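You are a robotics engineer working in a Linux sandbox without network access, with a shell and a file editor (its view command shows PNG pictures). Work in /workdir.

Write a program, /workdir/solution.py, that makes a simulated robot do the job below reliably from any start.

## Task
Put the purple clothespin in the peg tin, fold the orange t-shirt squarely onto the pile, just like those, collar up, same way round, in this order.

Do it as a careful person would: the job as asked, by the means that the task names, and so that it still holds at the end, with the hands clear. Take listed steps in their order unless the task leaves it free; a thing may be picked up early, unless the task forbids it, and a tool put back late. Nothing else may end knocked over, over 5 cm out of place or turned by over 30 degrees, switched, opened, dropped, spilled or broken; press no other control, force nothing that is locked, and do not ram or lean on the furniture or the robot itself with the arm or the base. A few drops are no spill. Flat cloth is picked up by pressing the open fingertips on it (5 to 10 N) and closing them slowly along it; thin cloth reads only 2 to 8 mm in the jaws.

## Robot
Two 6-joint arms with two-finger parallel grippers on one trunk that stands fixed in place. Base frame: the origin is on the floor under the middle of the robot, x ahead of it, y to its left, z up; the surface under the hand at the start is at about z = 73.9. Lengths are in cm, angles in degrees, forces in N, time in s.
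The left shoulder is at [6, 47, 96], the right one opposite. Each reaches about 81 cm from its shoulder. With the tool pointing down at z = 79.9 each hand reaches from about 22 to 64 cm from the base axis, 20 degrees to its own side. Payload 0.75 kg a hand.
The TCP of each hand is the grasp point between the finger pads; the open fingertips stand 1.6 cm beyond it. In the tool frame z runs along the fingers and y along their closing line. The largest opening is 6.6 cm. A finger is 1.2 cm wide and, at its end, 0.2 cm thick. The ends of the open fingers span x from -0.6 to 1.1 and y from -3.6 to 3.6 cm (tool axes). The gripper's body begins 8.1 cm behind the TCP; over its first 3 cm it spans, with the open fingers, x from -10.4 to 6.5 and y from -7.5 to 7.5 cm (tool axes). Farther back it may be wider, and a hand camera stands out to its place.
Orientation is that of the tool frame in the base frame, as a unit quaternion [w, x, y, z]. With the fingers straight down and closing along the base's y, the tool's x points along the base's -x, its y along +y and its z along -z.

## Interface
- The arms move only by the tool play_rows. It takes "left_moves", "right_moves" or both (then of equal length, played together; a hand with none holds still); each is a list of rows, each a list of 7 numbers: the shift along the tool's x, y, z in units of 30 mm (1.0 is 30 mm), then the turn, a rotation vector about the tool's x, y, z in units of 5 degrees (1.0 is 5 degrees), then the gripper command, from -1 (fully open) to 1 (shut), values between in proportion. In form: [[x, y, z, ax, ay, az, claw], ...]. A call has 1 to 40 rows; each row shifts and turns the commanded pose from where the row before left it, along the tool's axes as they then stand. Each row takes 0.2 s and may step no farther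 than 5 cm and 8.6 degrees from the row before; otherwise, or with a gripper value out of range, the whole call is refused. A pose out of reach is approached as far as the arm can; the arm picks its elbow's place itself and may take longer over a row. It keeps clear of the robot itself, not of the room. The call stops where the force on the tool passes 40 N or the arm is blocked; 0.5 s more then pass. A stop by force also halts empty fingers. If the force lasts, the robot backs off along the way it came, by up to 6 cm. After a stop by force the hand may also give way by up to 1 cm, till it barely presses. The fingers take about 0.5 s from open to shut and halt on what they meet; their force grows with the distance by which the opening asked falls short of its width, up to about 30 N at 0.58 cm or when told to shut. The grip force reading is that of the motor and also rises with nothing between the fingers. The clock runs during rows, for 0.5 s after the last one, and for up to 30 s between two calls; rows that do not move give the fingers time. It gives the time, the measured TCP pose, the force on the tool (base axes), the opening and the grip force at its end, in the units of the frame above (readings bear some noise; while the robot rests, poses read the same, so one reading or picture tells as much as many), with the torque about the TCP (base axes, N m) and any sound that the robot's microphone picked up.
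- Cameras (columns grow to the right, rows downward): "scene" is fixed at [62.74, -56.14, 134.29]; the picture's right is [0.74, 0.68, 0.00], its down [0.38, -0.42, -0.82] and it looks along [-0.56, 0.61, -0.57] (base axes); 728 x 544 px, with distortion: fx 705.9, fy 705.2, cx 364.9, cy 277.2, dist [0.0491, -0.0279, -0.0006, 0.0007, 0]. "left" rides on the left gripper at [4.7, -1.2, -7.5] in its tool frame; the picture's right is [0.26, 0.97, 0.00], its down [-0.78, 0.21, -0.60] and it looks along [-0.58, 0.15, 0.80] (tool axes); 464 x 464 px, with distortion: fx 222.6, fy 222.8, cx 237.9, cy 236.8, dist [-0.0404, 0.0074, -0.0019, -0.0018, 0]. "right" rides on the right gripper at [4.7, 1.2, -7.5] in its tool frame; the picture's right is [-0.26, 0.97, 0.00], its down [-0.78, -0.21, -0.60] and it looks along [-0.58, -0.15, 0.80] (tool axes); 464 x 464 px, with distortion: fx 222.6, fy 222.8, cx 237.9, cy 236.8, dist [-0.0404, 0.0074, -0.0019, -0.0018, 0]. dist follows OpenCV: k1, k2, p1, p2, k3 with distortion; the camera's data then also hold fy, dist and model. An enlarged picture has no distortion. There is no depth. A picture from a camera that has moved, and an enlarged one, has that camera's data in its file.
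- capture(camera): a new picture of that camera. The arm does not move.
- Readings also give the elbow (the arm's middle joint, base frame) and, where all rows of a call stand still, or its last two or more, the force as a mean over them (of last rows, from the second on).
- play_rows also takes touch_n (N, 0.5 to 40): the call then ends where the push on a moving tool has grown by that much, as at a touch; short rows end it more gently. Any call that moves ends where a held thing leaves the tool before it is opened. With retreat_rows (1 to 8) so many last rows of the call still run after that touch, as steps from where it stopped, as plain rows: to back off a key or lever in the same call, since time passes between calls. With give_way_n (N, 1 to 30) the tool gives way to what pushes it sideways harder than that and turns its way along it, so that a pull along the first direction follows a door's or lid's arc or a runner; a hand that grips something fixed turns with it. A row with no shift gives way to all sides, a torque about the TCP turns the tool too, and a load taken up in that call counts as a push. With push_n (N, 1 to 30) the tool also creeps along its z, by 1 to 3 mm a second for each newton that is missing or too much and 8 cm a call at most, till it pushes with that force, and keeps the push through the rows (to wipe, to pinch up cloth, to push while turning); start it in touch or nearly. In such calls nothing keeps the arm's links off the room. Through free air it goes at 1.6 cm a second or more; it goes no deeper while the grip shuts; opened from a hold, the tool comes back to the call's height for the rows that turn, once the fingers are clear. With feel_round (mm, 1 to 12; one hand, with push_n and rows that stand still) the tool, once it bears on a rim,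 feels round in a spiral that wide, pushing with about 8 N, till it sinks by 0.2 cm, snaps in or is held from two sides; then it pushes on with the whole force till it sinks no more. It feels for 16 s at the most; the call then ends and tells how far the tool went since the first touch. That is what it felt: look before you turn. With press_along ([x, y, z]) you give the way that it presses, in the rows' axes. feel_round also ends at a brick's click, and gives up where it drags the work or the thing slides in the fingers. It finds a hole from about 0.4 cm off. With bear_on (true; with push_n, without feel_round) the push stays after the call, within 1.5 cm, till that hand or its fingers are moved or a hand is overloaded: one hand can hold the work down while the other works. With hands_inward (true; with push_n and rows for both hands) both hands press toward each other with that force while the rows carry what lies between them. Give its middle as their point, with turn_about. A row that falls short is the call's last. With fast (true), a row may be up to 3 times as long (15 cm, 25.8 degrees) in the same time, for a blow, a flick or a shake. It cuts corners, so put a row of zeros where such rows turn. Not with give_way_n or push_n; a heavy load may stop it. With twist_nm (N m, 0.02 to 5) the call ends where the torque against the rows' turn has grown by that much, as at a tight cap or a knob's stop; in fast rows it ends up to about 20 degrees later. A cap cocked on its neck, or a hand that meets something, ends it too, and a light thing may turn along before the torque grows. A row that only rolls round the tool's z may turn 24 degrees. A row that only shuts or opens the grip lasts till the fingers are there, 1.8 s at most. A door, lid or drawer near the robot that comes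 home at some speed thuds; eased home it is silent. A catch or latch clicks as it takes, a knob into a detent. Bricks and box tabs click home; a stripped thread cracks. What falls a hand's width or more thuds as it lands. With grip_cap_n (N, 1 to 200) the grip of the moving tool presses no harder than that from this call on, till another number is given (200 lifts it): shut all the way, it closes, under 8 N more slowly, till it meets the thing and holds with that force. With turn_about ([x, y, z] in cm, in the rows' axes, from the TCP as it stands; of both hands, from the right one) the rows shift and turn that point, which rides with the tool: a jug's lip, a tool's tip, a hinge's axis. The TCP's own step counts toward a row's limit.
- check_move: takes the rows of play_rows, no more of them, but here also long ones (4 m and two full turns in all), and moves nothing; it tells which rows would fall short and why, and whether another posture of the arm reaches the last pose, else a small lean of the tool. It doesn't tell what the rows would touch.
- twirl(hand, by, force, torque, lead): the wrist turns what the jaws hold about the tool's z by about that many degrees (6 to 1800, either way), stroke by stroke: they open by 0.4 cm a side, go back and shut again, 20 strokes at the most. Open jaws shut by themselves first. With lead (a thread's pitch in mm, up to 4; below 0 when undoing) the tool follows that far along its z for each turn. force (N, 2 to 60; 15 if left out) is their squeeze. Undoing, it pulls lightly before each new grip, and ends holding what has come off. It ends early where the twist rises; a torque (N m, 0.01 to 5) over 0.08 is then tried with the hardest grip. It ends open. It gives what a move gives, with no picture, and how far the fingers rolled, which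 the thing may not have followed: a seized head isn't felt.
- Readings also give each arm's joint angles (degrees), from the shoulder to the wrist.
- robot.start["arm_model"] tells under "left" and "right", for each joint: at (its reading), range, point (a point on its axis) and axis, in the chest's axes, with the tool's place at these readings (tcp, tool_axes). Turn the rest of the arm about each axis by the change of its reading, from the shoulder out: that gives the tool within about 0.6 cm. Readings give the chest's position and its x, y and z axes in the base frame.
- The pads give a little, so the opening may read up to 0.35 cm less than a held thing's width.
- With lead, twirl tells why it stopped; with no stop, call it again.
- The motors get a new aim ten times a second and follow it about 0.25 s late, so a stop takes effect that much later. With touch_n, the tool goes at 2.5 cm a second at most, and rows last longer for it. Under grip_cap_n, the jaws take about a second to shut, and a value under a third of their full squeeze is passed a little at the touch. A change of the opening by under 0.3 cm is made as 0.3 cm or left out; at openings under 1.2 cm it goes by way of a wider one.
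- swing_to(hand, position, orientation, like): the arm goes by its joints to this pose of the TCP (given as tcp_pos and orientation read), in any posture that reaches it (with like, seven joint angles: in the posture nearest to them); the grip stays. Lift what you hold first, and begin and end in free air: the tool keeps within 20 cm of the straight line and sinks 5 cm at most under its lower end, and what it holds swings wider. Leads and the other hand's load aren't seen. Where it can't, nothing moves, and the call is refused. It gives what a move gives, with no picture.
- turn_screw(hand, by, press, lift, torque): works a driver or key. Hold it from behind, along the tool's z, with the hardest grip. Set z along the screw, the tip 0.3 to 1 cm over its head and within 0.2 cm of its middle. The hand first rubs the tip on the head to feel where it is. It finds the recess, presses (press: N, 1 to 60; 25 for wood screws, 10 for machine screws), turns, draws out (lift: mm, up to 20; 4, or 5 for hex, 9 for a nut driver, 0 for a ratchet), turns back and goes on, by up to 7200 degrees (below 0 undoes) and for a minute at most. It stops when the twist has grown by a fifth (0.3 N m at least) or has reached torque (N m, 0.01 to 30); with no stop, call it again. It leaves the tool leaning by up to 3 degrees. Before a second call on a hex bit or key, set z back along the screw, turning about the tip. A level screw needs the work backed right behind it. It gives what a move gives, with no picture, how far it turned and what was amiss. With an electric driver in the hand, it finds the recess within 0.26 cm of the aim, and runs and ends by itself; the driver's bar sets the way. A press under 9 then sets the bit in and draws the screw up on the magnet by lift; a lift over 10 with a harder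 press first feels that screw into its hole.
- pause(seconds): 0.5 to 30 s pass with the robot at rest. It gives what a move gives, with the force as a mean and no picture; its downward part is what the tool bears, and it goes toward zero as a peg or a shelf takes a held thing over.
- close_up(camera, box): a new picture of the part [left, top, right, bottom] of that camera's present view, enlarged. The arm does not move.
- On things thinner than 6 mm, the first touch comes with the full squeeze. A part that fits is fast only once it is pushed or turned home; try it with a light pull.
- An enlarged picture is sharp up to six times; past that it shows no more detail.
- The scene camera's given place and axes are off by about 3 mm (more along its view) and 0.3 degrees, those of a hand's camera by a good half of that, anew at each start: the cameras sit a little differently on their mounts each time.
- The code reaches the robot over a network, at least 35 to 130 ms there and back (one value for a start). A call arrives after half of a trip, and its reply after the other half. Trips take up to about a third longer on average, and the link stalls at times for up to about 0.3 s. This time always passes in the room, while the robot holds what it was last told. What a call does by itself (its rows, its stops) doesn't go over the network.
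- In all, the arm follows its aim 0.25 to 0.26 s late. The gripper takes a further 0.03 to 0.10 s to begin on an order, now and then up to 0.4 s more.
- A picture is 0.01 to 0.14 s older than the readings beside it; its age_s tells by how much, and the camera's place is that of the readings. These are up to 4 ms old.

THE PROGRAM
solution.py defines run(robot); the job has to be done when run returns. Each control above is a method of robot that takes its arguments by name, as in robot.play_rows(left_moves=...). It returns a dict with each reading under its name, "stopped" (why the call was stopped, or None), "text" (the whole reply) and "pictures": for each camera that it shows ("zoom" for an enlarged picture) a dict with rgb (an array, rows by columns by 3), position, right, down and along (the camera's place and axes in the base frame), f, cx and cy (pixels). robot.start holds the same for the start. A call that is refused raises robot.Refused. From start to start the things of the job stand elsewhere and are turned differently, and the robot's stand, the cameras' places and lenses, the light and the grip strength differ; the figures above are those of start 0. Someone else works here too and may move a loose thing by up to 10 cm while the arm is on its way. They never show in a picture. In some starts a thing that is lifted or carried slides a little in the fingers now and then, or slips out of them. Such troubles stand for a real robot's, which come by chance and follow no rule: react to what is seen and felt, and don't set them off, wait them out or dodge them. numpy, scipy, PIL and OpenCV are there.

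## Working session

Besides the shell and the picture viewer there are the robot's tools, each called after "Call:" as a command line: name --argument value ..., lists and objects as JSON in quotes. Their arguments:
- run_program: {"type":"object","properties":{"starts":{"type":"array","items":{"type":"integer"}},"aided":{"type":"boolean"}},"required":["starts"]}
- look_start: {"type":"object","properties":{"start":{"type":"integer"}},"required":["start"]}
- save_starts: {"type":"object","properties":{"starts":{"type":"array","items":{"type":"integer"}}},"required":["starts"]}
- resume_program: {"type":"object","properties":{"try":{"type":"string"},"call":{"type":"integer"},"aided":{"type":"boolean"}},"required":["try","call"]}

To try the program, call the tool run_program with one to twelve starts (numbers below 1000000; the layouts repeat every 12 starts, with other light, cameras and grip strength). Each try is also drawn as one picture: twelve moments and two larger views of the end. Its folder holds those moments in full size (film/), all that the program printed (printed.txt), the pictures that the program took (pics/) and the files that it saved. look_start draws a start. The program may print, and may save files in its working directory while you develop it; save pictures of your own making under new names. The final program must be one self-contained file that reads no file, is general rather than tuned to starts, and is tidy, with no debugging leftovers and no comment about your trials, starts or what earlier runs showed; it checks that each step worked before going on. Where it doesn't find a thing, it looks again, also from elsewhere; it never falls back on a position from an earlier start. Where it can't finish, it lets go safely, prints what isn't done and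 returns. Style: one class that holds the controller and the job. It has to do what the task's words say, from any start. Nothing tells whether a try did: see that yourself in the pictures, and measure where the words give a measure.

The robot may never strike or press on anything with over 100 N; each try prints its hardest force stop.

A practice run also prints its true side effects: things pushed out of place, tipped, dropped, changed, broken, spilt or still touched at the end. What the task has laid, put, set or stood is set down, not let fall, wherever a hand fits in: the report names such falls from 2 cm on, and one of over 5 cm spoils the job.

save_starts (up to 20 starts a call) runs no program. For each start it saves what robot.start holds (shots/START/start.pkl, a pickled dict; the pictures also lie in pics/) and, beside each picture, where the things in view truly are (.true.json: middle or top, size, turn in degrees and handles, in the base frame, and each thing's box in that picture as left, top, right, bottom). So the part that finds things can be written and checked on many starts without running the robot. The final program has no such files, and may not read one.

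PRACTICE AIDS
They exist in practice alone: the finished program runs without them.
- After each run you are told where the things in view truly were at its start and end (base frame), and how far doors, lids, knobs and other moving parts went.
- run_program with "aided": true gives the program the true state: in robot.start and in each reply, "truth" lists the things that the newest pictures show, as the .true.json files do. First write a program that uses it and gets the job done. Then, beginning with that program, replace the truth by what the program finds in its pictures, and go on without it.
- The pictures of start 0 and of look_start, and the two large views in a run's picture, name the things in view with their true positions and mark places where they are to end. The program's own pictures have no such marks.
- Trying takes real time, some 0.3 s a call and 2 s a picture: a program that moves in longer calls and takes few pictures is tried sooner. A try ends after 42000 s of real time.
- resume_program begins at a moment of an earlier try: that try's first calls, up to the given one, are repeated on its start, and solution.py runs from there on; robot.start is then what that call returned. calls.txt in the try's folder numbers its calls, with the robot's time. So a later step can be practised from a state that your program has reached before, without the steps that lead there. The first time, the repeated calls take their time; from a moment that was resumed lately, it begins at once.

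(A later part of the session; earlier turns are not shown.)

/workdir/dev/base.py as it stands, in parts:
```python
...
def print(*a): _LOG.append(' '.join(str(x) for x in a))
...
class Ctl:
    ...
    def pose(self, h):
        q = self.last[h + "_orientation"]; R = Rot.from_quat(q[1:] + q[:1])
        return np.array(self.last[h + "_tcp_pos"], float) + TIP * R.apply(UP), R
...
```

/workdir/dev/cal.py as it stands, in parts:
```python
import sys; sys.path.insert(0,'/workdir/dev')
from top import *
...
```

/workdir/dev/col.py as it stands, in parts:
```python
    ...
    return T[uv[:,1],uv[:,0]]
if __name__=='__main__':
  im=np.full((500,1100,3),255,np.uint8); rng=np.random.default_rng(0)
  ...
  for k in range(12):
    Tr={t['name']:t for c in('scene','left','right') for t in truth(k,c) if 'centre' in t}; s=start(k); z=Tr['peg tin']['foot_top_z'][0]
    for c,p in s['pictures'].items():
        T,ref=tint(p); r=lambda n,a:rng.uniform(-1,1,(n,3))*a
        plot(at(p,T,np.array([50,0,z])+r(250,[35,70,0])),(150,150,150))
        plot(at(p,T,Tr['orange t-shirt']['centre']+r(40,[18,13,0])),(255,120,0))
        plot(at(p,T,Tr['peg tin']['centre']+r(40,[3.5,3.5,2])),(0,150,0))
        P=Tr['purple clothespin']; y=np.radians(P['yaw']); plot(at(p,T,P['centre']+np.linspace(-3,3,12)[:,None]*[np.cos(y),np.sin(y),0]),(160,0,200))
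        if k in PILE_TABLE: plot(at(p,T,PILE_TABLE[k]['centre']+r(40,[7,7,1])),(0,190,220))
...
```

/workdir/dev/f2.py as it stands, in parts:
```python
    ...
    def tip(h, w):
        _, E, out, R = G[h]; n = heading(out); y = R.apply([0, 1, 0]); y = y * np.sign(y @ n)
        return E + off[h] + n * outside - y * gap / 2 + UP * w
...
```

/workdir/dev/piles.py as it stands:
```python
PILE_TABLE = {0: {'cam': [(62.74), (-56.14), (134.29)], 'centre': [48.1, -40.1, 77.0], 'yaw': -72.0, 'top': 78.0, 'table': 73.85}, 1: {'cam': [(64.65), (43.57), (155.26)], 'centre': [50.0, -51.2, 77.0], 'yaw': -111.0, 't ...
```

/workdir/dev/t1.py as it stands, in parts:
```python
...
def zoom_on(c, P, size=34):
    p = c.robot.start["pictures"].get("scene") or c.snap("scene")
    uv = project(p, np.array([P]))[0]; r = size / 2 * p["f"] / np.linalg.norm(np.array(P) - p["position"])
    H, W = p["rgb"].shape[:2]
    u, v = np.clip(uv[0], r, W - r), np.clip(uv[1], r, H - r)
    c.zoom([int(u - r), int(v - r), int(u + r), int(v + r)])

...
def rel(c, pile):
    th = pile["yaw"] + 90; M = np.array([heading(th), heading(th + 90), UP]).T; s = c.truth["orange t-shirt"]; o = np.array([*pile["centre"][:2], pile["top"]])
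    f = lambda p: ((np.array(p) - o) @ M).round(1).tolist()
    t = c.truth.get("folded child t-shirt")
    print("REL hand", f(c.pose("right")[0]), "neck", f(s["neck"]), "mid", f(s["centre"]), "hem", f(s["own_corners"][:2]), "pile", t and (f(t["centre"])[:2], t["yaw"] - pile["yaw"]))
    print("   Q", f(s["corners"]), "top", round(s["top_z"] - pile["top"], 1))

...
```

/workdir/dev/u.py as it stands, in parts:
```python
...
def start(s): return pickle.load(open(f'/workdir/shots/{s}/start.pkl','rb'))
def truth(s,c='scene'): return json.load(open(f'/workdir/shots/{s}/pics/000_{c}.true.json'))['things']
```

View /workdir/pics/a.png

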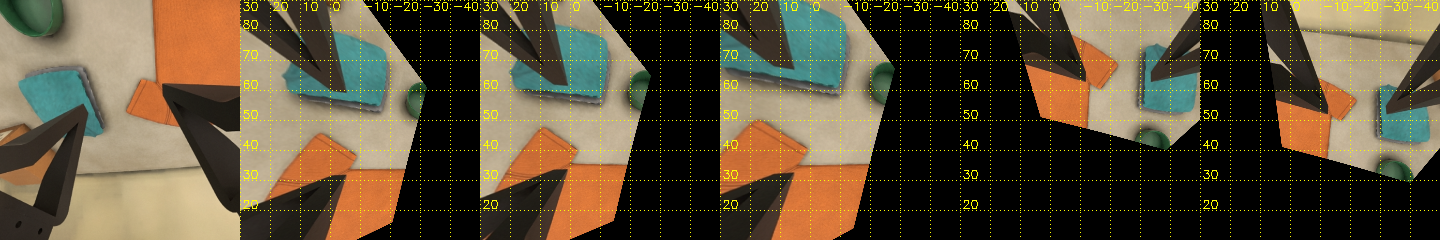

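```bash
cd /workdir; for s in 7 10; do awk '/ drag /{n++} n==2' runs/016_start$s/log.txt | grep -vE "snap|park" | head -19 | cut -c1-112 | sed 's/  */ /g'; done
```

```text
42 drag t=52.7 w=273 
 l p=[56. 28.23 79.61] d=[-0.8 -0.43 -2.03] dr=[-0.3 1.4 0.2] lean=14 F=[3.5, -1.2, -0.3] gap=0.16 g=31.
 r p=[25.51 20.45 75.98] d=[ 0.91 -0.12 -0.82] dr=[-0.6 -0.6 -0.4] lean=36 F=[-0.4, -0.7, 1.3] gap=0.23 g=31.
43 settle t=53.6 w=280 
 l p=[56.19 28.6 81.11] d=[-1.33 -0.45 -2.36] dr=[-0. 2.1 0.1] lean=13 F=[-0.6, -0.7, -2.5] gap=0.16 g=30
 r p=[24.77 20.42 75.57] d=[ 0.98 -0.26 -1.97] dr=[-1.2 -0.5 -0.4] lean=35 F=[1.5, 2.9, -0.2] gap=0.23 g=31.2
 shirt [[22.4, 3.4, 74.4], [23.0, 20.5, 75.0], [57.2, 28.9, 80.5], [56.3, 10.2, 74.1]] [64.5, 5.8, 73.2] 81.6 
45 fold t=58.3 w=312 
 l p=[56.85 3.01 74.58] d=[ 0.05 -0.09 -0.21] dr=[-0.3 -0.2 0.3] lean=28 F=[1.0, -0.7, 1.7] gap=0.16 g=30.5
 r p=[24.76 12.23 73.88] d=[ 0.16 0.43 -0.57] dr=[ 0.4 -0.8 0.1] lean=13 F=[0.1, 2.3, 6.9] gap=0.23 g=30.9
46 settle t=59.1 w=318 
 r p=[24.61 11.57 73.9 ] d=[ 0.15 0.16 -1.07] dr=[ 0.1 -0.7 0.1] lean=13 F=[0.0, 1.3, 4.1] gap=0.23 g=31.0
47 settle t=59.9 w=324 
 r p=[24.61 11.47 74.48] d=[ 0.16 -0.15 -0.99] dr=[-0.6 -0.3 0.4] lean=12 F=[-2.4, -5.6, 0.8] gap=0.23 g=31.
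50 release t=67.2 w=387 
 l p=[56.34 -0.27 77.35] d=[-0.46 0.31 -1.44] dr=[0.1 0.9 0.6] lean=30 F=[-3.2, 4.4, 0.3] gap=1.27 g=0.1
 r p=[24.38 7.78 77.33] d=[-0.07 -0.16 -2.13] dr=[-1.4 -0.2 0.4] lean=12 F=[1.8, 5.1, -1.0] gap=1.33 g=0.1
 l p=[32.97 44.45 98.1 ] d=[-0.03 -0.55 -0.9 ] dr=[-1.3 -0. 0.3] lean=1 F=[2.2, -1.0, 0.4] gap=1.27 g=0.1
 r p=[ 32.22 -44.62 97.42] d=[-0.78 0.38 -1.58] dr=[ 0.8 0.9 -0.3] lean=1 F=[0.8, 0.1, -1.4] gap=1.32 g=0.
50 drag t=59.1 w=351 
 l p=[54.2 27.9 80.96] d=[-0.4 -0.26 -1.49] dr=[0.4 1.7 0.4] lean=13 F=[3.3, -2.6, -0.2] gap=0.17 g=33.1
 r p=[26.49 20.6 76.76] d=[ 0.89 0.13 -0.63] dr=[-0.4 -0.2 -0.3] lean=34 F=[0.1, 1.4, 0.6] gap=0.23 g=33.2
51 settle t=59.9 w=356 
 l p=[53.93 28.07 81.7 ] d=[-1.03 -0.33 -2.1 ] dr=[0.7 2.4 0.2] lean=13 F=[-0.4, 0.1, -0.6] gap=0.17 g=32.7
 r p=[25.49 19.98 75.17] d=[ 0.69 -0.38 -2.78] dr=[-1.9 0.3 0.1] lean=33 F=[2.7, 6.2, -2.0] gap=0.23 g=32.8
 shirt [[21.7, -1.2, 75.8], [23.8, 19.1, 76.0], [55.0, 28.3, 81.4], [55.8, 9.1, 75.3]] [63.9, 5.5, 74.0] 81.7 
53 fold t=64.5 w=388 
 l p=[54.69 2.86 75.28] d=[ 0.09 0.26 -0.32] dr=[0.5 0.4 0.5] lean=23 F=[1.3, -1.1, 1.6] gap=0.17 g=33.1
 r p=[25.65 12.38 74.72] d=[ 0.05 0.68 -0.32] dr=[ 0.3 -0.7 0.4] lean=11 F=[-1.5, -1.6, 5.5] gap=0.23 g=33.
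54 settle t=65.3 w=394 
 l p=[54.52 2.92 75.05] d=[ 0.01 0.55 -0.85] dr=[0.7 0.6 0.5] lean=23 F=[-2.5, 4.4, 2.3] gap=0.17 g=33.5
 r p=[25.6 11.91 74.72] d=[ 0.04 0.82 -0.6 ] dr=[ 0.4 -0.7 0.1] lean=11 F=[1.5, 6.3, 5.2] gap=0.23 g=33.1
55 settle t=66.1 w=400 
 l p=[54.6 2.72 75.43] d=[ 0.01 0.65 -0.96] dr=[0.9 0.9 0.7] lean=23 F=[-3.6, 4.9, 0.9] gap=0.17 g=32.7
 r p=[25.58 11.6 74.72] d=[ 0.02 0.7 -0.88] dr=[ 0.1 -0.6 0.1] lean=11 F=[2.6, 5.6, 4.5] gap=0.23 g=32.9
58 release t=68.8 w=422 
 l p=[54.49 -0.81 78.39] d=[-0.09 0.79 -2.01] dr=[1.2 1.1 0.9] lean=26 F=[-2.1, 3.2, 0.3] gap=1.27 g=0.0
 r p=[25.66 7.38 77.35] d=[ 0.11 0.16 -2.25] dr=[-1.4 -0.1 0.3] lean=9 F=[1.9, 4.6, -1.1] gap=1.31 g=0.0
```

```bash
cd /workdir; for s in 10 7 6; do grep -E "MISS|POSE|shirt|locate" runs/016_start$s/log.txt | sed 's/array//g;s/ Q .*//;s/  */ /g' | awk '/POSE/{n++} n==3 || (n==2 && /shirt/)' | cut -c1-150 | head -14; echo; done
```

```text
 shirt [[25.9, -24.6, 76.4], [20.9, 4.0, 75.0], [54.5, 17.5, 74.1], [57.0, -30.7, 81.7]] [64.9, -7.1, 74.0] 82.4
 shirt [[23.4, -13.0, 75.5], [23.2, 7.3, 75.0], [54.6, 17.5, 74.0], [56.7, -3.7, 75.4]] [64.8, -6.9, 74.0] 77.2
 shirt [[23.4, -13.0, 75.5], [23.2, 7.3, 75.0], [54.6, 17.5, 74.0], [56.7, -3.7, 75.4]] [64.8, -6.9, 74.0] 77.2
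POSE [23.8 -9.3 73.8] 2.1
 locate 0.08 [-3.5 0.3 0. ] 5
 locate 0.087 [-0.6 0.3 0. ] -5
 locate 0.077 [-0.4 0.2 0. ] 10
 locate 0.069 [ 0.1 -0.1 0. ] -5
MISS {'left': ([ 0.24, -0.52]), 'right': ([ 0.41, -0.12])} {'left': ([-3.9, 0.5, 0.4]), 'right': ([-0.5, 0.2, 0.2])}
 shirt [[21.7, -1.2, 75.8], [23.8, 19.1, 76.0], [55.0, 28.3, 81.4], [55.8, 9.1, 75.3]] [63.9, 5.5, 74.0] 81.7
 shirt [[21.8, -1.5, 75.7], [25.2, 6.1, 76.4], [55.9, 3.0, 75.1], [55.9, 9.2, 74.8]] [63.9, 5.5, 74.0] 77.4
 shirt [[21.8, -1.5, 75.7], [25.2, 6.1, 76.4], [55.9, 3.0, 75.1], [55.9, 9.2, 74.8]] [63.9, 5.5, 74.0] 77.4

 shirt [[25.1, -23.6, 75.9], [22.6, 6.8, 73.3], [57.1, 16.9, 73.3], [58.0, -31.2, 80.8]] [66.2, -8.3, 73.2] 81.4
 shirt [[24.9, -10.3, 75.3], [24.0, 7.9, 73.2], [57.1, 16.9, 73.2], [58.3, -4.1, 74.1]] [66.3, -8.2, 73.2] 75.7
 shirt [[24.9, -10.3, 75.3], [24.0, 7.9, 73.2], [57.1, 16.9, 73.2], [58.3, -4.1, 74.1]] [66.3, -8.2, 73.2] 75.7
POSE [24. -8.7 73. ] 0.1
 locate 0.098 [-1.5 1. 0. ] 0
 locate 0.129 [-0.7 0. 0. ] 0
 locate 0.084 [-0.2 0. 0. ] 0
 locate 0.101 [-0.8 0.3 0. ] -5
MISS {'left': ([-0.29, -0.03]), 'right': ([-0.24, -0.33])} {'left': ([-1.7, 1. , 0.3]), 'right': ([-1.5, 0.3, 0.4])}
 shirt [[22.4, 3.4, 74.4], [23.0, 20.5, 75.0], [57.2, 28.9, 80.5], [56.3, 10.2, 74.1]] [64.5, 5.8, 73.2] 81.6
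 shirt [[22.4, 3.2, 74.5], [23.2, 8.1, 75.2], [57.1, 0.0, 74.6], [56.3, 8.1, 74.0]] [64.3, 3.6, 73.2] 75.8
 shirt [[22.4, 3.2, 74.5], [23.2, 8.1, 75.2], [57.1, 0.0, 74.6], [56.3, 8.1, 74.0]] [64.3, 3.6, 73.2] 75.8

 shirt [[25.9, -23.1, 76.2], [23.4, 7.0, 73.5], [58.0, 17.0, 73.5], [57.2, -31.6, 79.9]] [66.8, -8.3, 73.4] 81.4
 shirt [[25.2, -11.6, 75.0], [23.8, 7.2, 73.4], [58.1, 16.7, 73.5], [57.4, -6.2, 74.8]] [66.5, -8.2, 73.4] 75.9
 shirt [[25.2, -11.6, 75.0], [23.8, 7.2, 73.4], [58.1, 16.7, 73.5], [57.4, -6.2, 74.8]] [66.5, -8.2, 73.4] 75.9
POSE [24.1 -9.4 73.4] 1.1
 locate 0.114 [-1. 0.7 0. ] 0
 locate 0.14 [-0.4 -0.8 0. ] 0
 locate 0.087 [ 0. -0.2 0. ] 0
 locate 0.127 [-0.4 -0.8 0. ] 0
MISS {'left': ([ 0.23, -0.2 ]), 'right': ([ 0.55, -1.19])} {'left': ([-1. , 0.5, 0. ]), 'right': ([-0.8, -1.6, 0.5])}
 locate 0.111 [-0.4 -0.4 0. ] 5
MISS {'right': ([ 0.25, -1.05])} {'right': ([-1.2, -2. , 0.5])}
 locate 0.081 [0. 0.4 0. ] 5
MISS {'right': ([-0.55, -0.55])} {'right': ([-1.2, -1.6, 0.6])}
 shirt [[23.6, 1.5, 75.0], [23.2, 18.4, 75.3], [57.8, 28.2, 80.6], [56.5, 7.5, 74.8]] [65.7, 5.4, 73.4] 81.3
```

```bash
mkdir -p /workdir/src; cd /workdir/src; cat > a_head.py <<'EOF'
"""Put the purple clothespin in the peg tin, then fold the orange t-shirt onto the pile.

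Lengths are in cm and angles in degrees. A hand's place is that of its fingertips. A flat
thing's pose is (x, y, yaw); in its own axes u runs towards the collar and v to the left.
"""
import cv2
import numpy as np
from scipy.optimize import least_squares
from scipy.spatial.transform import Rotation

SIDE = {"left": 1, "right": -1}
HAND = {1: "left", -1: "right"}
SHOULDER = {hand: np.array([6., 47. * side, 96.]) for hand, side in SIDE.items()}
DOWN = Rotation.from_matrix(np.diag([-1., 1., -1.]))
UP = np.array([0., 0., 1.])
LEVEL = np.array([1., 1., 0.])
TIP = 1.6                                   # from the TCP to the fingertips
OPEN = 6.6
UPPER_ARM, FOREARM, WRIST = 30.6, 29.9, 21.6
FLAT_SIDE = [(0, 16.65), (26.5, 16.65), (24.9, 20.3), (34.4, 25.5), (40.8, 14)]
COLLAR = [(43.8, 6.6), (45, 5.3), (43.5, 0), (45, -5.3), (43.8, -6.6)]
NECK = 43.5                                 # from the hem to the back of the collar
PILE_LENGTH, PILE_WIDTH, PILE_HEIGHT = 21.4, 18.9, 4.1
TIN_RADIUS, TIN_HEIGHT = 5.15, 4.


# ---------------------------------------------------------------- geometry

def heading(angle):
    return np.array([np.cos(np.radians(angle)), np.sin(np.radians(angle)), 0.])


def angle_of(vector):
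    return np.degrees(np.arctan2(vector[1], vector[0]))


def wrapped(angle, period=360.):
    return (angle + period / 2) % period - period / 2


def placed(pose, points):
    """Points (u, v) of a flat thing in the base frame, at height 0."""
    axes = np.array([heading(pose[2]), heading(pose[2] + 90)])
    return np.asarray(points, float) @ axes + [pose[0], pose[1], 0.]


def shirt_outline(shape):
    """shape: the hem's pose, then a side and its half widths at hem and shoulder per fold."""
    sides = {1: FLAT_SIDE, -1: FLAT_SIDE}
    for side, at_hem, at_shoulder in np.reshape(shape[3:], (-1, 3)):
        sides[round(side)] = [(0, at_hem), (42.7, at_shoulder)]
    return placed(shape, sides[1] + COLLAR + [(u, -v) for u, v in sides[-1][::-1]])


def packet_outline(shape):
    """shape: the pose of a folded shirt's middle, its length up to the neck, and its width."""
    end, edge = shape[3] / 2, shape[4] / 2
    collar = [(u - NECK + end, v) for u, v in COLLAR]
    return placed(shape, [(-end, edge), (end - .7, edge), *collar, (end - .7, -edge), (-end, -edge)])


def tin_outline(middle):
    return np.array([[*middle, 0.] + TIN_RADIUS * heading(a) for a in range(0, 360, 20)])


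def outside(points, outline):
    """Level distance of the points from an outline, negative within it."""
    a = outline[:, :2]
    edge = np.roll(a, -1, 0) - a
    d = points[:, None, :2] - a
    along = np.clip((d * edge).sum(-1) / (edge * edge).sum(-1), 0, 1)
    distance = np.linalg.norm(d - along[..., None] * edge, axis=-1).min(1)
    spans = (d[..., 1] >= 0) != (d[..., 1] >= edge[:, 1])
    before = (d[..., 0] * edge[:, 1] < d[..., 1] * edge[:, 0]) == (edge[:, 1] > 0)
    return np.where((spans & before).sum(1) % 2, -distance, distance)


def curve(start, start_heading, end, end_heading, count):
    """Points and headings along a smooth curve between two level poses."""
    t = np.linspace(0, 1, count + 1)[1:, None]
    chord = end - start
    a, b = (np.linalg.norm(chord) * heading(h) for h in (start_heading, end_heading))
    c2, c3 = 3 * chord - 2 * a - b, a + b - 2 * chord
    return start + a * t + c2 * t**2 + c3 * t**3, angle_of((a + 2 * c2 * t + 3 * c3 * t**2).T)


def leaned(turn, lean, toward):
    """The orientation with its fingers swung by lean toward that heading."""
    return Rotation.from_rotvec(np.radians(lean) * heading(toward - 90)) * turn


def tool(yaw=0., lean=0., toward=0.):
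    """Fingers down, the camera looking along yaw and the jaws closing across it."""
    return leaned(Rotation.from_euler("z", yaw, degrees=True) * DOWN, lean, toward)


def azimuth(hand, tip):
    return angle_of(tip - SHOULDER[hand])


def spare_reach(hand, tip, turn):
    wrist = tip - WRIST * turn.apply(UP) - SHOULDER[hand]
    out, up = np.hypot(wrist[0], wrist[1]), wrist[2]
    lowest = np.radians(10.)
    if np.arctan2(up, out) > lowest:
        return UPPER_ARM + FOREARM - np.hypot(out, up)
    return FOREARM - np.hypot(max(out - UPPER_ARM * np.cos(lowest), 0), up - UPPER_ARM * np.sin(lowest))


def reaching(hand, tip, turn, spare=.6, toward=None):
    """The orientation, leaned no more than the arm needs to get there."""
    toward = azimuth(hand, tip) if toward is None else toward
    for lean in np.arange(0, 50, .5):
        result = leaned(turn, lean, toward)
        if spare_reach(hand, tip, result) >= spare:
            break
    return result


def base_lean(tip):
    """How far the fingers must point back for the gripper to clear the robot's base."""
    return np.clip((27. - tip[0]) * 5, 0, 28)


# ---------------------------------------------------------------- pictures

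def lens(picture):
    matrix = np.array([[picture["f"], 0, picture["cx"]],
                       [0, picture.get("fy", picture["f"]), picture["cy"]], [0, 0, 1.]])
    return matrix, np.array(picture.get("dist", np.zeros(5)), float)


def axes_of(picture):
    return np.array([picture["right"], picture["down"], picture["along"]], float)


def sample(picture, image, points):
    """What the image shows at a grid of points; 0 where they are out of view."""
    local = (points - picture["position"]) @ axes_of(picture).T
    x, y = (local[..., i] / np.maximum(local[..., 2], 1e-3) for i in (0, 1))
    matrix, (k1, k2, p1, p2, k3) = lens(picture)
    r = np.minimum(x * x + y * y, 3)
    gain = 1 + k1 * r + k2 * r**2 + k3 * r**3
    column = matrix[0, 0] * (x * gain + 2 * p1 * x * y + p2 * (r + 2 * x * x)) + matrix[0, 2]
    row = matrix[1, 1] * (y * gain + p1 * (r + 2 * y * y) + 2 * p2 * x * y) + matrix[1, 2]
    column, row = (np.where(r < 3, c, -9).astype(np.float32) for c in (column, row))
    return cv2.remap(image, column, row, cv2.INTER_LINEAR)


def table_grid(height, step):
    x, y = np.mgrid[18:78:step, -72:72:step]
    return np.dstack([x, y, np.full_like(x, height)])


def morphed(mask, operation, size):
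    return cv2.morphologyEx(mask.astype(np.uint8), operation, np.ones((size, size), np.uint8))


def colour_masks(picture):
    """The picture's pixels sorted by their tint against that of the table."""
    logs = np.log(cv2.GaussianBlur(picture["rgb"].astype(np.float32), (0, 0), .8) + 6)
    seen = sample(picture, logs, table_grid(74., .5)).reshape(-1, 3)
    seen = seen[seen.min(1) > 1]
    if not len(seen):
        seen = logs.reshape(-1, 3)
    pale = seen.min(1)
    logs -= np.median(seen[pale > np.percentile(pale, 95) - .25], 0)
    red, blue, light = logs[..., 0] - logs[..., 1], logs[..., 2] - logs[..., 1], logs.max(-1)
    strong = red[(red > .33) & (light > -.5)]
    orange = red > .68 * (np.median(strong) if len(strong) > 200 else .45)
    teal = blue > .25 * red + .07
    masks = {"shirt": (orange & (blue < 0) & (light > -1.1)) | ((blue < -.5) & (light > -.15)),
             "peg": (blue > .2) & (red > .03) & (light > -1.) | (blue > .34) & (red > .08),
             "tin": (red < -.13) & ~teal,
             "pile": (red < -.28) & teal,
             "dark": morphed((light < -.8) & (abs(red) < .17), cv2.MORPH_OPEN, 5),
             "plain": morphed((light > -.8) & (abs(red) < .15) & (abs(blue) < .2), cv2.MORPH_OPEN, 3)}
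    return {name: mask.astype(np.uint8) for name, mask in masks.items()}


def patches(view, thing, height, least, most):
    """The thing's colour patches of that area in cm², largest first, as points at that height."""
    step = .2
    grid = table_grid(height, step)
    mask = sample(view, view[thing] * 255, grid) > 127
    count, labels = cv2.connectedComponents(morphed(mask, cv2.MORPH_DILATE, 13))
    found = [grid[mask & (labels == i)] for i in range(1, count)]
    return sorted((p for p in found if least <= len(p) * step**2 <= most), key=len, reverse=True)


def border_rays(view, thing):
    """Rays through the thing's border, leaving out where an arm or the frame cuts it."""
    contours, _ = cv2.findContours(morphed(view[thing], cv2.MORPH_OPEN, 3),
                                   cv2.RETR_EXTERNAL, cv2.CHAIN_APPROX_NONE)
    ground = view["plain"] | view["pile"] if thing == "shirt" else view["plain"]
    free = morphed(ground, cv2.MORPH_DILATE, 9) > morphed(view["dark"], cv2.MORPH_DILATE, 9)
    free[:3] = free[-3:] = free[:, :3] = free[:, -3:] = False
    pixels = [p for c in contours if len(c) > 50 for p in c[:, 0] if free[p[1], p[0]]]
    if not pixels:
        return np.zeros((0, 3))
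    flat = cv2.undistortPoints(np.array(pixels, float)[:, None], *lens(view))[:, 0]
    rays = np.c_[flat, np.ones(len(flat))] @ axes_of(view)
    return rays[rays[:, 2] < -.2]


def hits(eye, rays, height):
    return eye + rays * ((height - eye[2]) / rays[:, 2:])


def fit(views, thing, outline, guess, spread, heights, window=8.):
    """Fit outline(shape) to the thing's border, allowing each camera its own small error.

    Gives the shape, each camera's angular error, the share of the outline that was seen,
    and the share of the border that lies well outside the outline.
    """
    guess, size = np.array(guess, float), len(guess)
    borders = []
    for view in views:
        rays = border_rays(view, thing)
        points = hits(view["position"], rays, np.mean(heights))
        near = abs(outside(points, outline(guess))) < window
        _, spaced = np.unique(np.round(points[near, :2] / .8), axis=0, return_index=True)
        borders.append(rays[near][spaced])

    def seen(x):
        layers = [[] for _ in heights]
        for view, rays, error in zip(views, borders, x[size:].reshape(-1, 6)):
            turn = Rotation.from_rotvec(np.radians(error[:3])).as_matrix()
            eye = view["pivot"] + turn @ (view["position"] - view["pivot"]) + error[3:]
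            for layer, height in zip(layers, heights):
                layer.append(hits(eye, rays @ turn.T, height))
        points = np.array([np.vstack(layer) for layer in layers])
        misses = np.array([outside(layer, outline(x[:size])) for layer in points])
        return points[misses.argmin(0), np.arange(points.shape[1])], misses.min(0)

    def residuals(x, scale):
        misses = seen(x)[1]
        return np.r_[np.sign(misses) * scale * np.sqrt(np.log1p((misses / scale)**2)) / .6, (x - prior) / doubt]

    x = prior = np.r_[guess, np.zeros(6 * len(views))]
    doubt = np.concatenate([spread] + [np.repeat(view["doubt"], 3) for view in views])
    for scale in (4., .6):
        x = least_squares(residuals, x, args=(scale,), x_scale=doubt, max_nfev=20).x
    points, misses = seen(x)
    if len(points) < 8:
        return guess, np.zeros((len(views), 3)), 0., 0.
    corners = outline(x[:size])
    rim = np.vstack([np.linspace(a, b, int(np.linalg.norm(b - a)) + 1, endpoint=False)
                     for a, b in zip(corners, np.roll(corners, -1, 0))])
    covered = np.linalg.norm((rim[:, None] - points)[..., :2], axis=-1).min(1) < 1.3
    return x[:size], x[size:].reshape(-1, 6)[:, :3], covered.mean(), (misses > 2.5).mean()


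def landmark_shift(picture, outline, at, search=3.5, window=3.2, step=.1):
    """How far the cloth's outline round a landmark lies from its expected place, seen close up."""
    n, k = int((window + search) / step), int(window / step)
    a, b = np.mgrid[-n:n + 1, -n:n + 1] * step
    image = sample(picture, picture["rgb"], at + np.dstack([a, b, 0 * a]))
    logs, light = np.log(image.astype(np.float32) + 6), image.max(-1)
    redness = cv2.GaussianBlur(logs[..., 0] - .7 * logs[..., 1] - .3 * logs[..., 2], (0, 0), 1)
    lit = light >= .5 * np.percentile(light, 90)
    low, high = np.percentile(redness[lit], [8, 92])
    cloth = (redness > low + max(.17, .45 * (high - low))) & (light > 45)
    label = np.where(cloth, 1., -1. * morphed(lit | cloth, cv2.MORPH_ERODE, 5)).astype(np.float32)
    disc = np.hypot(a, b)[n - k:n + k + 1, n - k:n + k + 1] <= window
    known = cv2.matchTemplate(abs(label), disc.astype(np.float32), cv2.TM_CCORR)
    scores = []
    for yaw in (0, -5, 5, -10, 10):
        corners = Rotation.from_euler("z", yaw, degrees=True).apply(outline - at)[:, 1::-1] / step + k
        inside = cv2.fillPoly(np.zeros(disc.shape, np.uint8), [np.round(corners * 16).astype(np.int32)], 1, shift=4)
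        match = cv2.matchTemplate(label, ((inside * 2. - 1) * disc).astype(np.float32), cv2.TM_CCORR)
        scores.append((match - .85 * known) / disc.sum() - .003 * (a * a + b * b)[k:-k, k:-k] - .001 * abs(yaw))
    _, i, j = np.unravel_index(np.argmax(scores), np.shape(scores))
    return np.array([i - n + k, j - n + k, 0]) * step

EOF
cat > /tmp/t.py <<'EOF'
import sys,time; sys.path[:0]=['/workdir/src','/workdir/dev']
from a_head import *; import u; from piles import *; from top import sheet
np.set_printoptions(precision=1,suppress=True,linewidth=200)
def view(p,c):
    v=dict(p); v['position']=np.array(p['position']); v.update(colour_masks(p)); v['pivot']=v['position']+(c!='scene')*9*np.array(p['along']); v['doubt']=(.3,.3) if c=='scene' else (4,.6); return v
if __name__=='__main__':
 for k in range(12):
    T={t['name']:t for c in('scene','left','right') for t in u.truth(k,c) if 'centre' in t}; s=u.start(k); z=T['peg tin']['foot_top_z'][0]
    V={c:view(p,c) for c,p in s['pictures'].items()}; t=time.time()
    o=np.mean(T['orange t-shirt']['own_corners'][:2],0); yaw=angle_of(T['orange t-shirt']['neck']-o)
    sh,err,cov,out=fit(list(V.values()),'shirt',shirt_outline,[24,0,0],[10,10,15],[z+.2],14)
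    print(k,sh-[o[0],o[1],yaw],round(cov,2),round(out,2),round(time.time()-t,1),end=' ')
    for th,n,h,a,b in(('peg','purple clothespin',.7,2,25),('tin','peg tin',2,30,220),('pile',None,3.5,120,700)):
        c0=T[n]['centre'] if n else PILE_TABLE.get(k,{'centre':[0,0,0]})['centre']
        print('|',th,*[f"{c[0]}{(P.mean(0)-c0)[:2]}{len(P)*.04:.0f}".replace('  ',' ') for c,v in V.items() for P in patches(v,th,z+h,a,b)],end=' ')
    print()
EOF
python3 /tmp/t.py
```

```text
0 [0.3 0.1 0.2] 0.94 0.0 0.2 | peg s[0.1 0.5]11 l[0.1 1.9]9 | tin s[-0.4 0.2]116 r[ 1.2 -3.3]117 | pile 
1 [ 0.   0.1 -0.1] 1.0 0.0 0.2 | peg s[ 0.9 -0. ]9 l[-0.5 0.7]8 | tin s[0.6 0.1]130 r[2.5 0.5]51 | pile s[-1.6 1.8]292 r[-1. 3.]302 
2 [-0.2 -0.1  0.2] 1.0 0.0 0.2 | peg s[-0.3 0.4]8 l[-1.6 0.3]9 | tin s[-0.6 -0.5]125 r[-1.1 -1.1]111 | pile s[-4.4 3. ]212 
3 [ 0.4 -0.2 -0.8] 1.0 0.0 0.2 | peg s[ 0.1 -0.6]8 l[0.7 0.6]10 | tin s[-0.5 -0.8]109 r[ 0.3 -3. ]111 | pile 
4 [-0.3 -0.3  0.3] 0.97 0.0 0.2 | peg s[-0.7 -1.3]9 l[ 0.1 -0.9]8 | tin s[-0.8 -0.4]94 r[ 1.6 -2.5]108 | pile 
5 [0.4 0.2 0.6] 0.99 0.0 0.2 | peg s[-0.2 0.6]8 l[0.3 1.5]9 | tin s[-0.2 0.6]100 r[ 0.5 -1.4]112 | pile r[3.7 3.5]136 
6 [-0.1 -0.5  0.2] 0.91 0.0 0.3 | peg s[-0.2 0.1]10 l[0.2 1.6]10 | tin s[-0.3 -1.4]128 r[-0.4 -0.6]59 | pile s[-0. -0.6]377 r[-5.7 2.4]172 
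7 [-0.4 -0.5  0.1] 0.86 0.0 0.2 | peg s[1.1 0.3]11 l[ 1.4 -2.3]10 | tin s[ 1.7 -0.7]73 r[-0.1 0.6]54 | pile s[ 0.1 -0. ]373 r[-5.8 2.5]216 
8 [ 0.2  0.1 -0.3] 0.94 0.0 0.2 | peg s[ 0.3 -0.8]10 l[ 0.2 -3.6]8 | tin s[0.2 0.3]109 r[-1.1 -2. ]94 | pile 
9 [-0.6 -0.   0. ] 0.81 0.0 0.2 | peg s[ 0.2 -0.7]15 l[0.3 0.5]10 | tin s[-0.5 -0.1]107 r[1.2 1.2]100 | pile r[3.5 6.9]153 
10 [-0.3 -0.2  0.2] 1.0 0.0 0.2 | peg s[-0.3 -0.6]12 l[-0.6 -2.2]7 | tin s[-0.1 -1.7]148 r[-2.8 2.5]96 | pile s[-0.4 -0.6]398 r[-5.  3.5]239 
11 [ 0.3 -0.  -0.5] 1.0 0.0 0.2 | peg s[0. 3.1]3 l[-0.5 -1.7]10 | tin s[-0.3 0.3]100 r[ 1.4 -0.3]42 | pile s[-0.1 2.4]258 r[-3.9 0.6]282 
```

```bash
cd /workdir; ls; ls src dev; wc -l src/*.py; cat src/a_head.py
```

```text
dev
pics
runs
shots
solution.py
src
start0
dev:
base.py
cal.py
col.py
e1.py
e2.py
e3.py
f1.py
f2.py
fake.py
mk.sh
mont.py
piles.py
pnp.py
pv.py
s2.sh
s3.sh
show.sh
t1.py
top.py
u.py
vis.py
x1.py
x10.py
x11.py
x12.py
x13.py
x2.py
x3.py
x4.py
x5.py
x6.py
x7.py
x8.py
x9.py

src:
a_head.py
b_ctl.py
c_job.py
core.py
d_dev.py
mk.py
  281 src/a_head.py
  258 src/b_ctl.py
  363 src/c_job.py
  902 src/core.py
   60 src/d_dev.py
   12 src/mk.py
 1876 total
"""Put the purple clothespin in the peg tin, then fold the orange t-shirt onto the pile.

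Lengths are in cm and angles in degrees. A hand's place is that of its fingertips. A flat
thing's pose is (x, y, yaw); in its own axes u runs towards the collar and v to the left.
"""
import cv2
import numpy as np
from scipy.optimize import least_squares
from scipy.spatial.transform import Rotation

SIDE = {"left": 1, "right": -1}
HAND = {1: "left", -1: "right"}
SHOULDER = {hand: np.array([6., 47. * side, 96.]) for hand, side in SIDE.items()}
DOWN = Rotation.from_matrix(np.diag([-1., 1., -1.]))
UP = np.array([0., 0., 1.])
LEVEL = np.array([1., 1., 0.])
TIP = 1.6                                   # from the TCP to the fingertips
OPEN = 6.6
UPPER_ARM, FOREARM, WRIST = 30.6, 29.9, 21.6
FLAT_SIDE = [(0, 16.65), (26.5, 16.65), (24.9, 20.3), (34.4, 25.5), (40.8, 14)]
COLLAR = [(43.8, 6.6), (45, 5.3), (43.5, 0), (45, -5.3), (43.8, -6.6)]
NECK = 43.5                                 # from the hem to the back of the collar
PILE_LENGTH, PILE_WIDTH, PILE_HEIGHT = 21.4, 18.9, 4.1
TIN_RADIUS, TIN_HEIGHT = 5.15, 4.


# ---------------------------------------------------------------- geometry

def heading(angle):
    return np.array([np.cos(np.radians(angle)), np.sin(np.radians(angle)), 0.])


def angle_of(vector):
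    return np.degrees(np.arctan2(vector[1], vector[0]))


def wrapped(angle, period=360.):
    return (angle + period / 2) % period - period / 2


def placed(pose, points):
    """Points (u, v) of a flat thing in the base frame, at height 0."""
    axes = np.array([heading(pose[2]), heading(pose[2] + 90)])
    return np.asarray(points, float) @ axes + [pose[0], pose[1], 0.]


def pose_of(points):
    """The middle of the points and the heading of their long axis."""
    middle = points.mean(0)
    return np.r_[middle[:2], angle_of(np.linalg.svd(points - middle, full_matrices=False)[2][0])]


def shirt_outline(shape):
    """shape: the hem's pose, then a side and its half widths at hem and shoulder per fold."""
    sides = {1: FLAT_SIDE, -1: FLAT_SIDE}
    for side, at_hem, at_shoulder in np.reshape(shape[3:], (-1, 3)):
        sides[round(side)] = [(0, at_hem), (42.7, at_shoulder)]
    return placed(shape, sides[1] + COLLAR + [(u, -v) for u, v in sides[-1][::-1]])


def packet_outline(shape):
    """shape: the pose of a folded shirt's middle, its length up to the neck, and its width."""
    end, edge = shape[3] / 2, shape[4] / 2
    collar = [(u - NECK + end, v) for u, v in COLLAR]
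    return placed(shape, [(-end, edge), (end - .7, edge), *collar, (end - .7, -edge), (-end, -edge)])


def tin_outline(middle):
    return np.array([[*middle, 0.] + TIN_RADIUS * heading(a) for a in range(0, 360, 20)])


def outside(points, outline):
    """Level distance of the points from an outline, negative within it."""
    a = outline[:, :2]
    edge = np.roll(a, -1, 0) - a
    d = points[:, None, :2] - a
    along = np.clip((d * edge).sum(-1) / (edge * edge).sum(-1), 0, 1)
    distance = np.linalg.norm(d - along[..., None] * edge, axis=-1).min(1)
    spans = (d[..., 1] >= 0) != (d[..., 1] >= edge[:, 1])
    before = (d[..., 0] * edge[:, 1] < d[..., 1] * edge[:, 0]) == (edge[:, 1] > 0)
    return np.where((spans & before).sum(1) % 2, -distance, distance)


def curve(start, start_heading, end, end_heading, count):
    """Points and headings along a smooth curve between two level poses."""
    t = np.linspace(0, 1, count + 1)[1:, None]
    chord = end - start
    a, b = (np.linalg.norm(chord) * heading(h) for h in (start_heading, end_heading))
    c2, c3 = 3 * chord - 2 * a - b, a + b - 2 * chord
    return start + a * t + c2 * t**2 + c3 * t**3, angle_of((a + 2 * c2 * t + 3 * c3 * t**2).T)


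def leaned(turn, lean, toward):
    """The orientation with its fingers swung by lean toward that heading."""
    return Rotation.from_rotvec(np.radians(lean) * heading(toward - 90)) * turn


def tool(yaw=0., lean=0., toward=0.):
    """Fingers down, the camera looking along yaw and the jaws closing across it."""
    return leaned(Rotation.from_euler("z", yaw, degrees=True) * DOWN, lean, toward)


def azimuth(hand, tip):
    return angle_of(tip - SHOULDER[hand])


def spare_reach(hand, tip, turn):
    wrist = tip - WRIST * turn.apply(UP) - SHOULDER[hand]
    out, up = np.hypot(wrist[0], wrist[1]), wrist[2]
    lowest = np.radians(10.)
    if np.arctan2(up, out) > lowest:
        return UPPER_ARM + FOREARM - np.hypot(out, up)
    return FOREARM - np.hypot(max(out - UPPER_ARM * np.cos(lowest), 0), up - UPPER_ARM * np.sin(lowest))


def reaching(hand, tip, turn, spare=.6, toward=None):
    """The orientation, leaned no more than the arm needs to get there."""
    toward = azimuth(hand, tip) if toward is None else toward
    for lean in np.arange(0, 50, .5):
        result = leaned(turn, lean, toward)
        if spare_reach(hand, tip, result) >= spare:
            break
    return result


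def base_lean(tip):
    """How far the fingers must point back for the gripper to clear the robot's base."""
    return np.clip((27. - tip[0]) * 5, 0, 28)


# ---------------------------------------------------------------- pictures

def lens(picture):
    matrix = np.array([[picture["f"], 0, picture["cx"]],
                       [0, picture.get("fy", picture["f"]), picture["cy"]], [0, 0, 1.]])
    return matrix, np.array(picture.get("dist", np.zeros(5)), float)


def axes_of(picture):
    return np.array([picture["right"], picture["down"], picture["along"]], float)


def sample(picture, image, points):
    """What the image shows at a grid of points; 0 where they are out of view."""
    local = (points - picture["position"]) @ axes_of(picture).T
    x, y = (local[..., i] / np.maximum(local[..., 2], 1e-3) for i in (0, 1))
    matrix, (k1, k2, p1, p2, k3) = lens(picture)
    r = np.minimum(x * x + y * y, 3)
    gain = 1 + k1 * r + k2 * r**2 + k3 * r**3
    column = matrix[0, 0] * (x * gain + 2 * p1 * x * y + p2 * (r + 2 * x * x)) + matrix[0, 2]
    row = matrix[1, 1] * (y * gain + p1 * (r + 2 * y * y) + 2 * p2 * x * y) + matrix[1, 2]
    column, row = (np.where(r < 3, c, -9).astype(np.float32) for c in (column, row))
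    return cv2.remap(image, column, row, cv2.INTER_LINEAR)


def table_grid(height, step):
    x, y = np.mgrid[18:78:step, -72:72:step]
    return np.dstack([x, y, np.full_like(x, height)])


def morphed(mask, operation, size):
    return cv2.morphologyEx(mask.astype(np.uint8), operation, np.ones((size, size), np.uint8))


def colour_masks(picture):
    """The picture's pixels sorted by their tint against that of the table."""
    logs = np.log(cv2.GaussianBlur(picture["rgb"].astype(np.float32), (0, 0), .8) + 6)
    seen = sample(picture, logs, table_grid(74., .5)).reshape(-1, 3)
    seen = seen[seen.min(1) > 1]
    if not len(seen):
        seen = logs.reshape(-1, 3)
    pale = seen.min(1)
    logs -= np.median(seen[pale > np.percentile(pale, 95) - .25], 0)
    red, blue, light = logs[..., 0] - logs[..., 1], logs[..., 2] - logs[..., 1], logs.max(-1)
    strong = red[(red > .33) & (light > -.5)]
    orange = red > .68 * (np.median(strong) if len(strong) > 200 else .45)
    teal = blue > .25 * red + .07
    masks = {"shirt": (orange & (blue < 0) & (light > -1.1)) | ((blue < -.5) & (light > -.15)),
             "peg": (blue > .2) & (red > .03) & (light > -1.) | (blue > .34) & (red > .08),
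             "tin": (red < -.13) & ~teal,
             "pile": (red < -.28) & teal,
             "dark": morphed((light < -.8) & (abs(red) < .17), cv2.MORPH_OPEN, 5),
             "plain": morphed((light > -.8) & (abs(red) < .15) & (abs(blue) < .2), cv2.MORPH_OPEN, 3)}
    return {name: mask.astype(np.uint8) for name, mask in masks.items()}


def patches(view, thing, height, least, most):
    """The thing's colour patches of that area in cm², largest first, as points at that height."""
    step = .2
    grid = table_grid(height, step)
    mask = sample(view, view[thing] * 255, grid) > 127
    count, labels = cv2.connectedComponents(morphed(mask, cv2.MORPH_DILATE, 13))
    found = [grid[mask & (labels == i)] for i in range(1, count)]
    return sorted((p for p in found if least <= len(p) * step**2 <= most), key=len, reverse=True)


def border_rays(view, thing):
    """Rays through the thing's border, leaving out where an arm or the frame cuts it."""
    contours, _ = cv2.findContours(morphed(view[thing], cv2.MORPH_OPEN, 3),
                                   cv2.RETR_EXTERNAL, cv2.CHAIN_APPROX_NONE)
    ground = view["plain"] | view["pile"] if thing == "shirt" else view["plain"]
    free = morphed(ground, cv2.MORPH_DILATE, 9) > morphed(view["dark"], cv2.MORPH_DILATE, 9)
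    free[:3] = free[-3:] = free[:, :3] = free[:, -3:] = False
    pixels = [p for c in contours if len(c) > 50 for p in c[:, 0] if free[p[1], p[0]]]
    if not pixels:
        return np.zeros((0, 3))
    flat = cv2.undistortPoints(np.array(pixels, float)[:, None], *lens(view))[:, 0]
    rays = np.c_[flat, np.ones(len(flat))] @ axes_of(view)
    return rays[rays[:, 2] < -.2]


def hits(eye, rays, height):
    return eye + rays * ((height - eye[2]) / rays[:, 2:])


def fit(views, thing, outline, guess, spread, heights, window=8.):
    """Fit outline(shape) to the thing's border, allowing each camera its own small error.

    Gives the shape, each camera's angular error, the share of the outline that was seen,
    and the share of the border that lies well outside the outline.
    """
    guess, size = np.array(guess, float), len(guess)
    borders = []
    for view in views:
        rays = border_rays(view, thing)
        points = hits(view["position"], rays, np.mean(heights))
        near = abs(outside(points, outline(guess))) < window
        _, spaced = np.unique(np.round(points[near, :2] / .8), axis=0, return_index=True)
        borders.append(rays[near][spaced])

    def seen(x):
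        layers = [[] for _ in heights]
        for view, rays, error in zip(views, borders, x[size:].reshape(-1, 6)):
            turn = Rotation.from_rotvec(np.radians(error[:3])).as_matrix()
            eye = view["pivot"] + turn @ (view["position"] - view["pivot"]) + error[3:]
            for layer, height in zip(layers, heights):
                layer.append(hits(eye, rays @ turn.T, height))
        points = np.array([np.vstack(layer) for layer in layers])
        misses = np.array([outside(layer, outline(x[:size])) for layer in points])
        return points[misses.argmin(0), np.arange(points.shape[1])], misses.min(0)

    def residuals(x, scale):
        misses = seen(x)[1]
        return np.r_[np.sign(misses) * scale * np.sqrt(np.log1p((misses / scale)**2)) / .6, (x - prior) / doubt]

    x = prior = np.r_[guess, np.zeros(6 * len(views))]
    doubt = np.concatenate([spread] + [np.repeat(view["doubt"], 3) for view in views])
    for scale in (4., .6):
        x = least_squares(residuals, x, args=(scale,), x_scale=doubt, max_nfev=20).x
    points, misses = seen(x)
    if len(points) < 8:
        return guess, np.zeros((len(views), 3)), 0., 0.
    corners = outline(x[:size])
    rim = np.vstack([np.linspace(a, b, int(np.linalg.norm(b - a)) + 1, endpoint=False)
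                     for a, b in zip(corners, np.roll(corners, -1, 0))])
    covered = np.linalg.norm((rim[:, None] - points)[..., :2], axis=-1).min(1) < 1.3
    return x[:size], x[size:].reshape(-1, 6)[:, :3], covered.mean(), (misses > 2.5).mean()


def landmark_shift(picture, outline, at, search=3.5, window=3.2, step=.1):
    """How far the cloth's outline round a landmark lies from its expected place, seen close up."""
    n, k = int((window + search) / step), int(window / step)
    a, b = np.mgrid[-n:n + 1, -n:n + 1] * step
    image = sample(picture, picture["rgb"], at + np.dstack([a, b, 0 * a]))
    logs, light = np.log(image.astype(np.float32) + 6), image.max(-1)
    redness = cv2.GaussianBlur(logs[..., 0] - .7 * logs[..., 1] - .3 * logs[..., 2], (0, 0), 1)
    lit = light >= .5 * np.percentile(light, 90)
    low, high = np.percentile(redness[lit], [8, 92])
    cloth = (redness > low + max(.17, .45 * (high - low))) & (light > 45)
    label = np.where(cloth, 1., -1. * morphed(lit | cloth, cv2.MORPH_ERODE, 5)).astype(np.float32)
    disc = np.hypot(a, b)[n - k:n + k + 1, n - k:n + k + 1] <= window
    known = cv2.matchTemplate(abs(label), disc.astype(np.float32), cv2.TM_CCORR)
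    scores = []
    for yaw in (0, -5, 5, -10, 10):
        corners = Rotation.from_euler("z", yaw, degrees=True).apply(outline - at)[:, 1::-1] / step + k
        inside = cv2.fillPoly(np.zeros(disc.shape, np.uint8), [np.round(corners * 16).astype(np.int32)], 1, shift=4)
        match = cv2.matchTemplate(label, ((inside * 2. - 1) * disc).astype(np.float32), cv2.TM_CCORR)
        scores.append((match - .85 * known) / disc.sum() - .003 * (a * a + b * b)[k:-k, k:-k] - .001 * abs(yaw))
    _, i, j = np.unravel_index(np.argmax(scores), np.shape(scores))
    return np.array([i - n + k, j - n + k, 0]) * step
```

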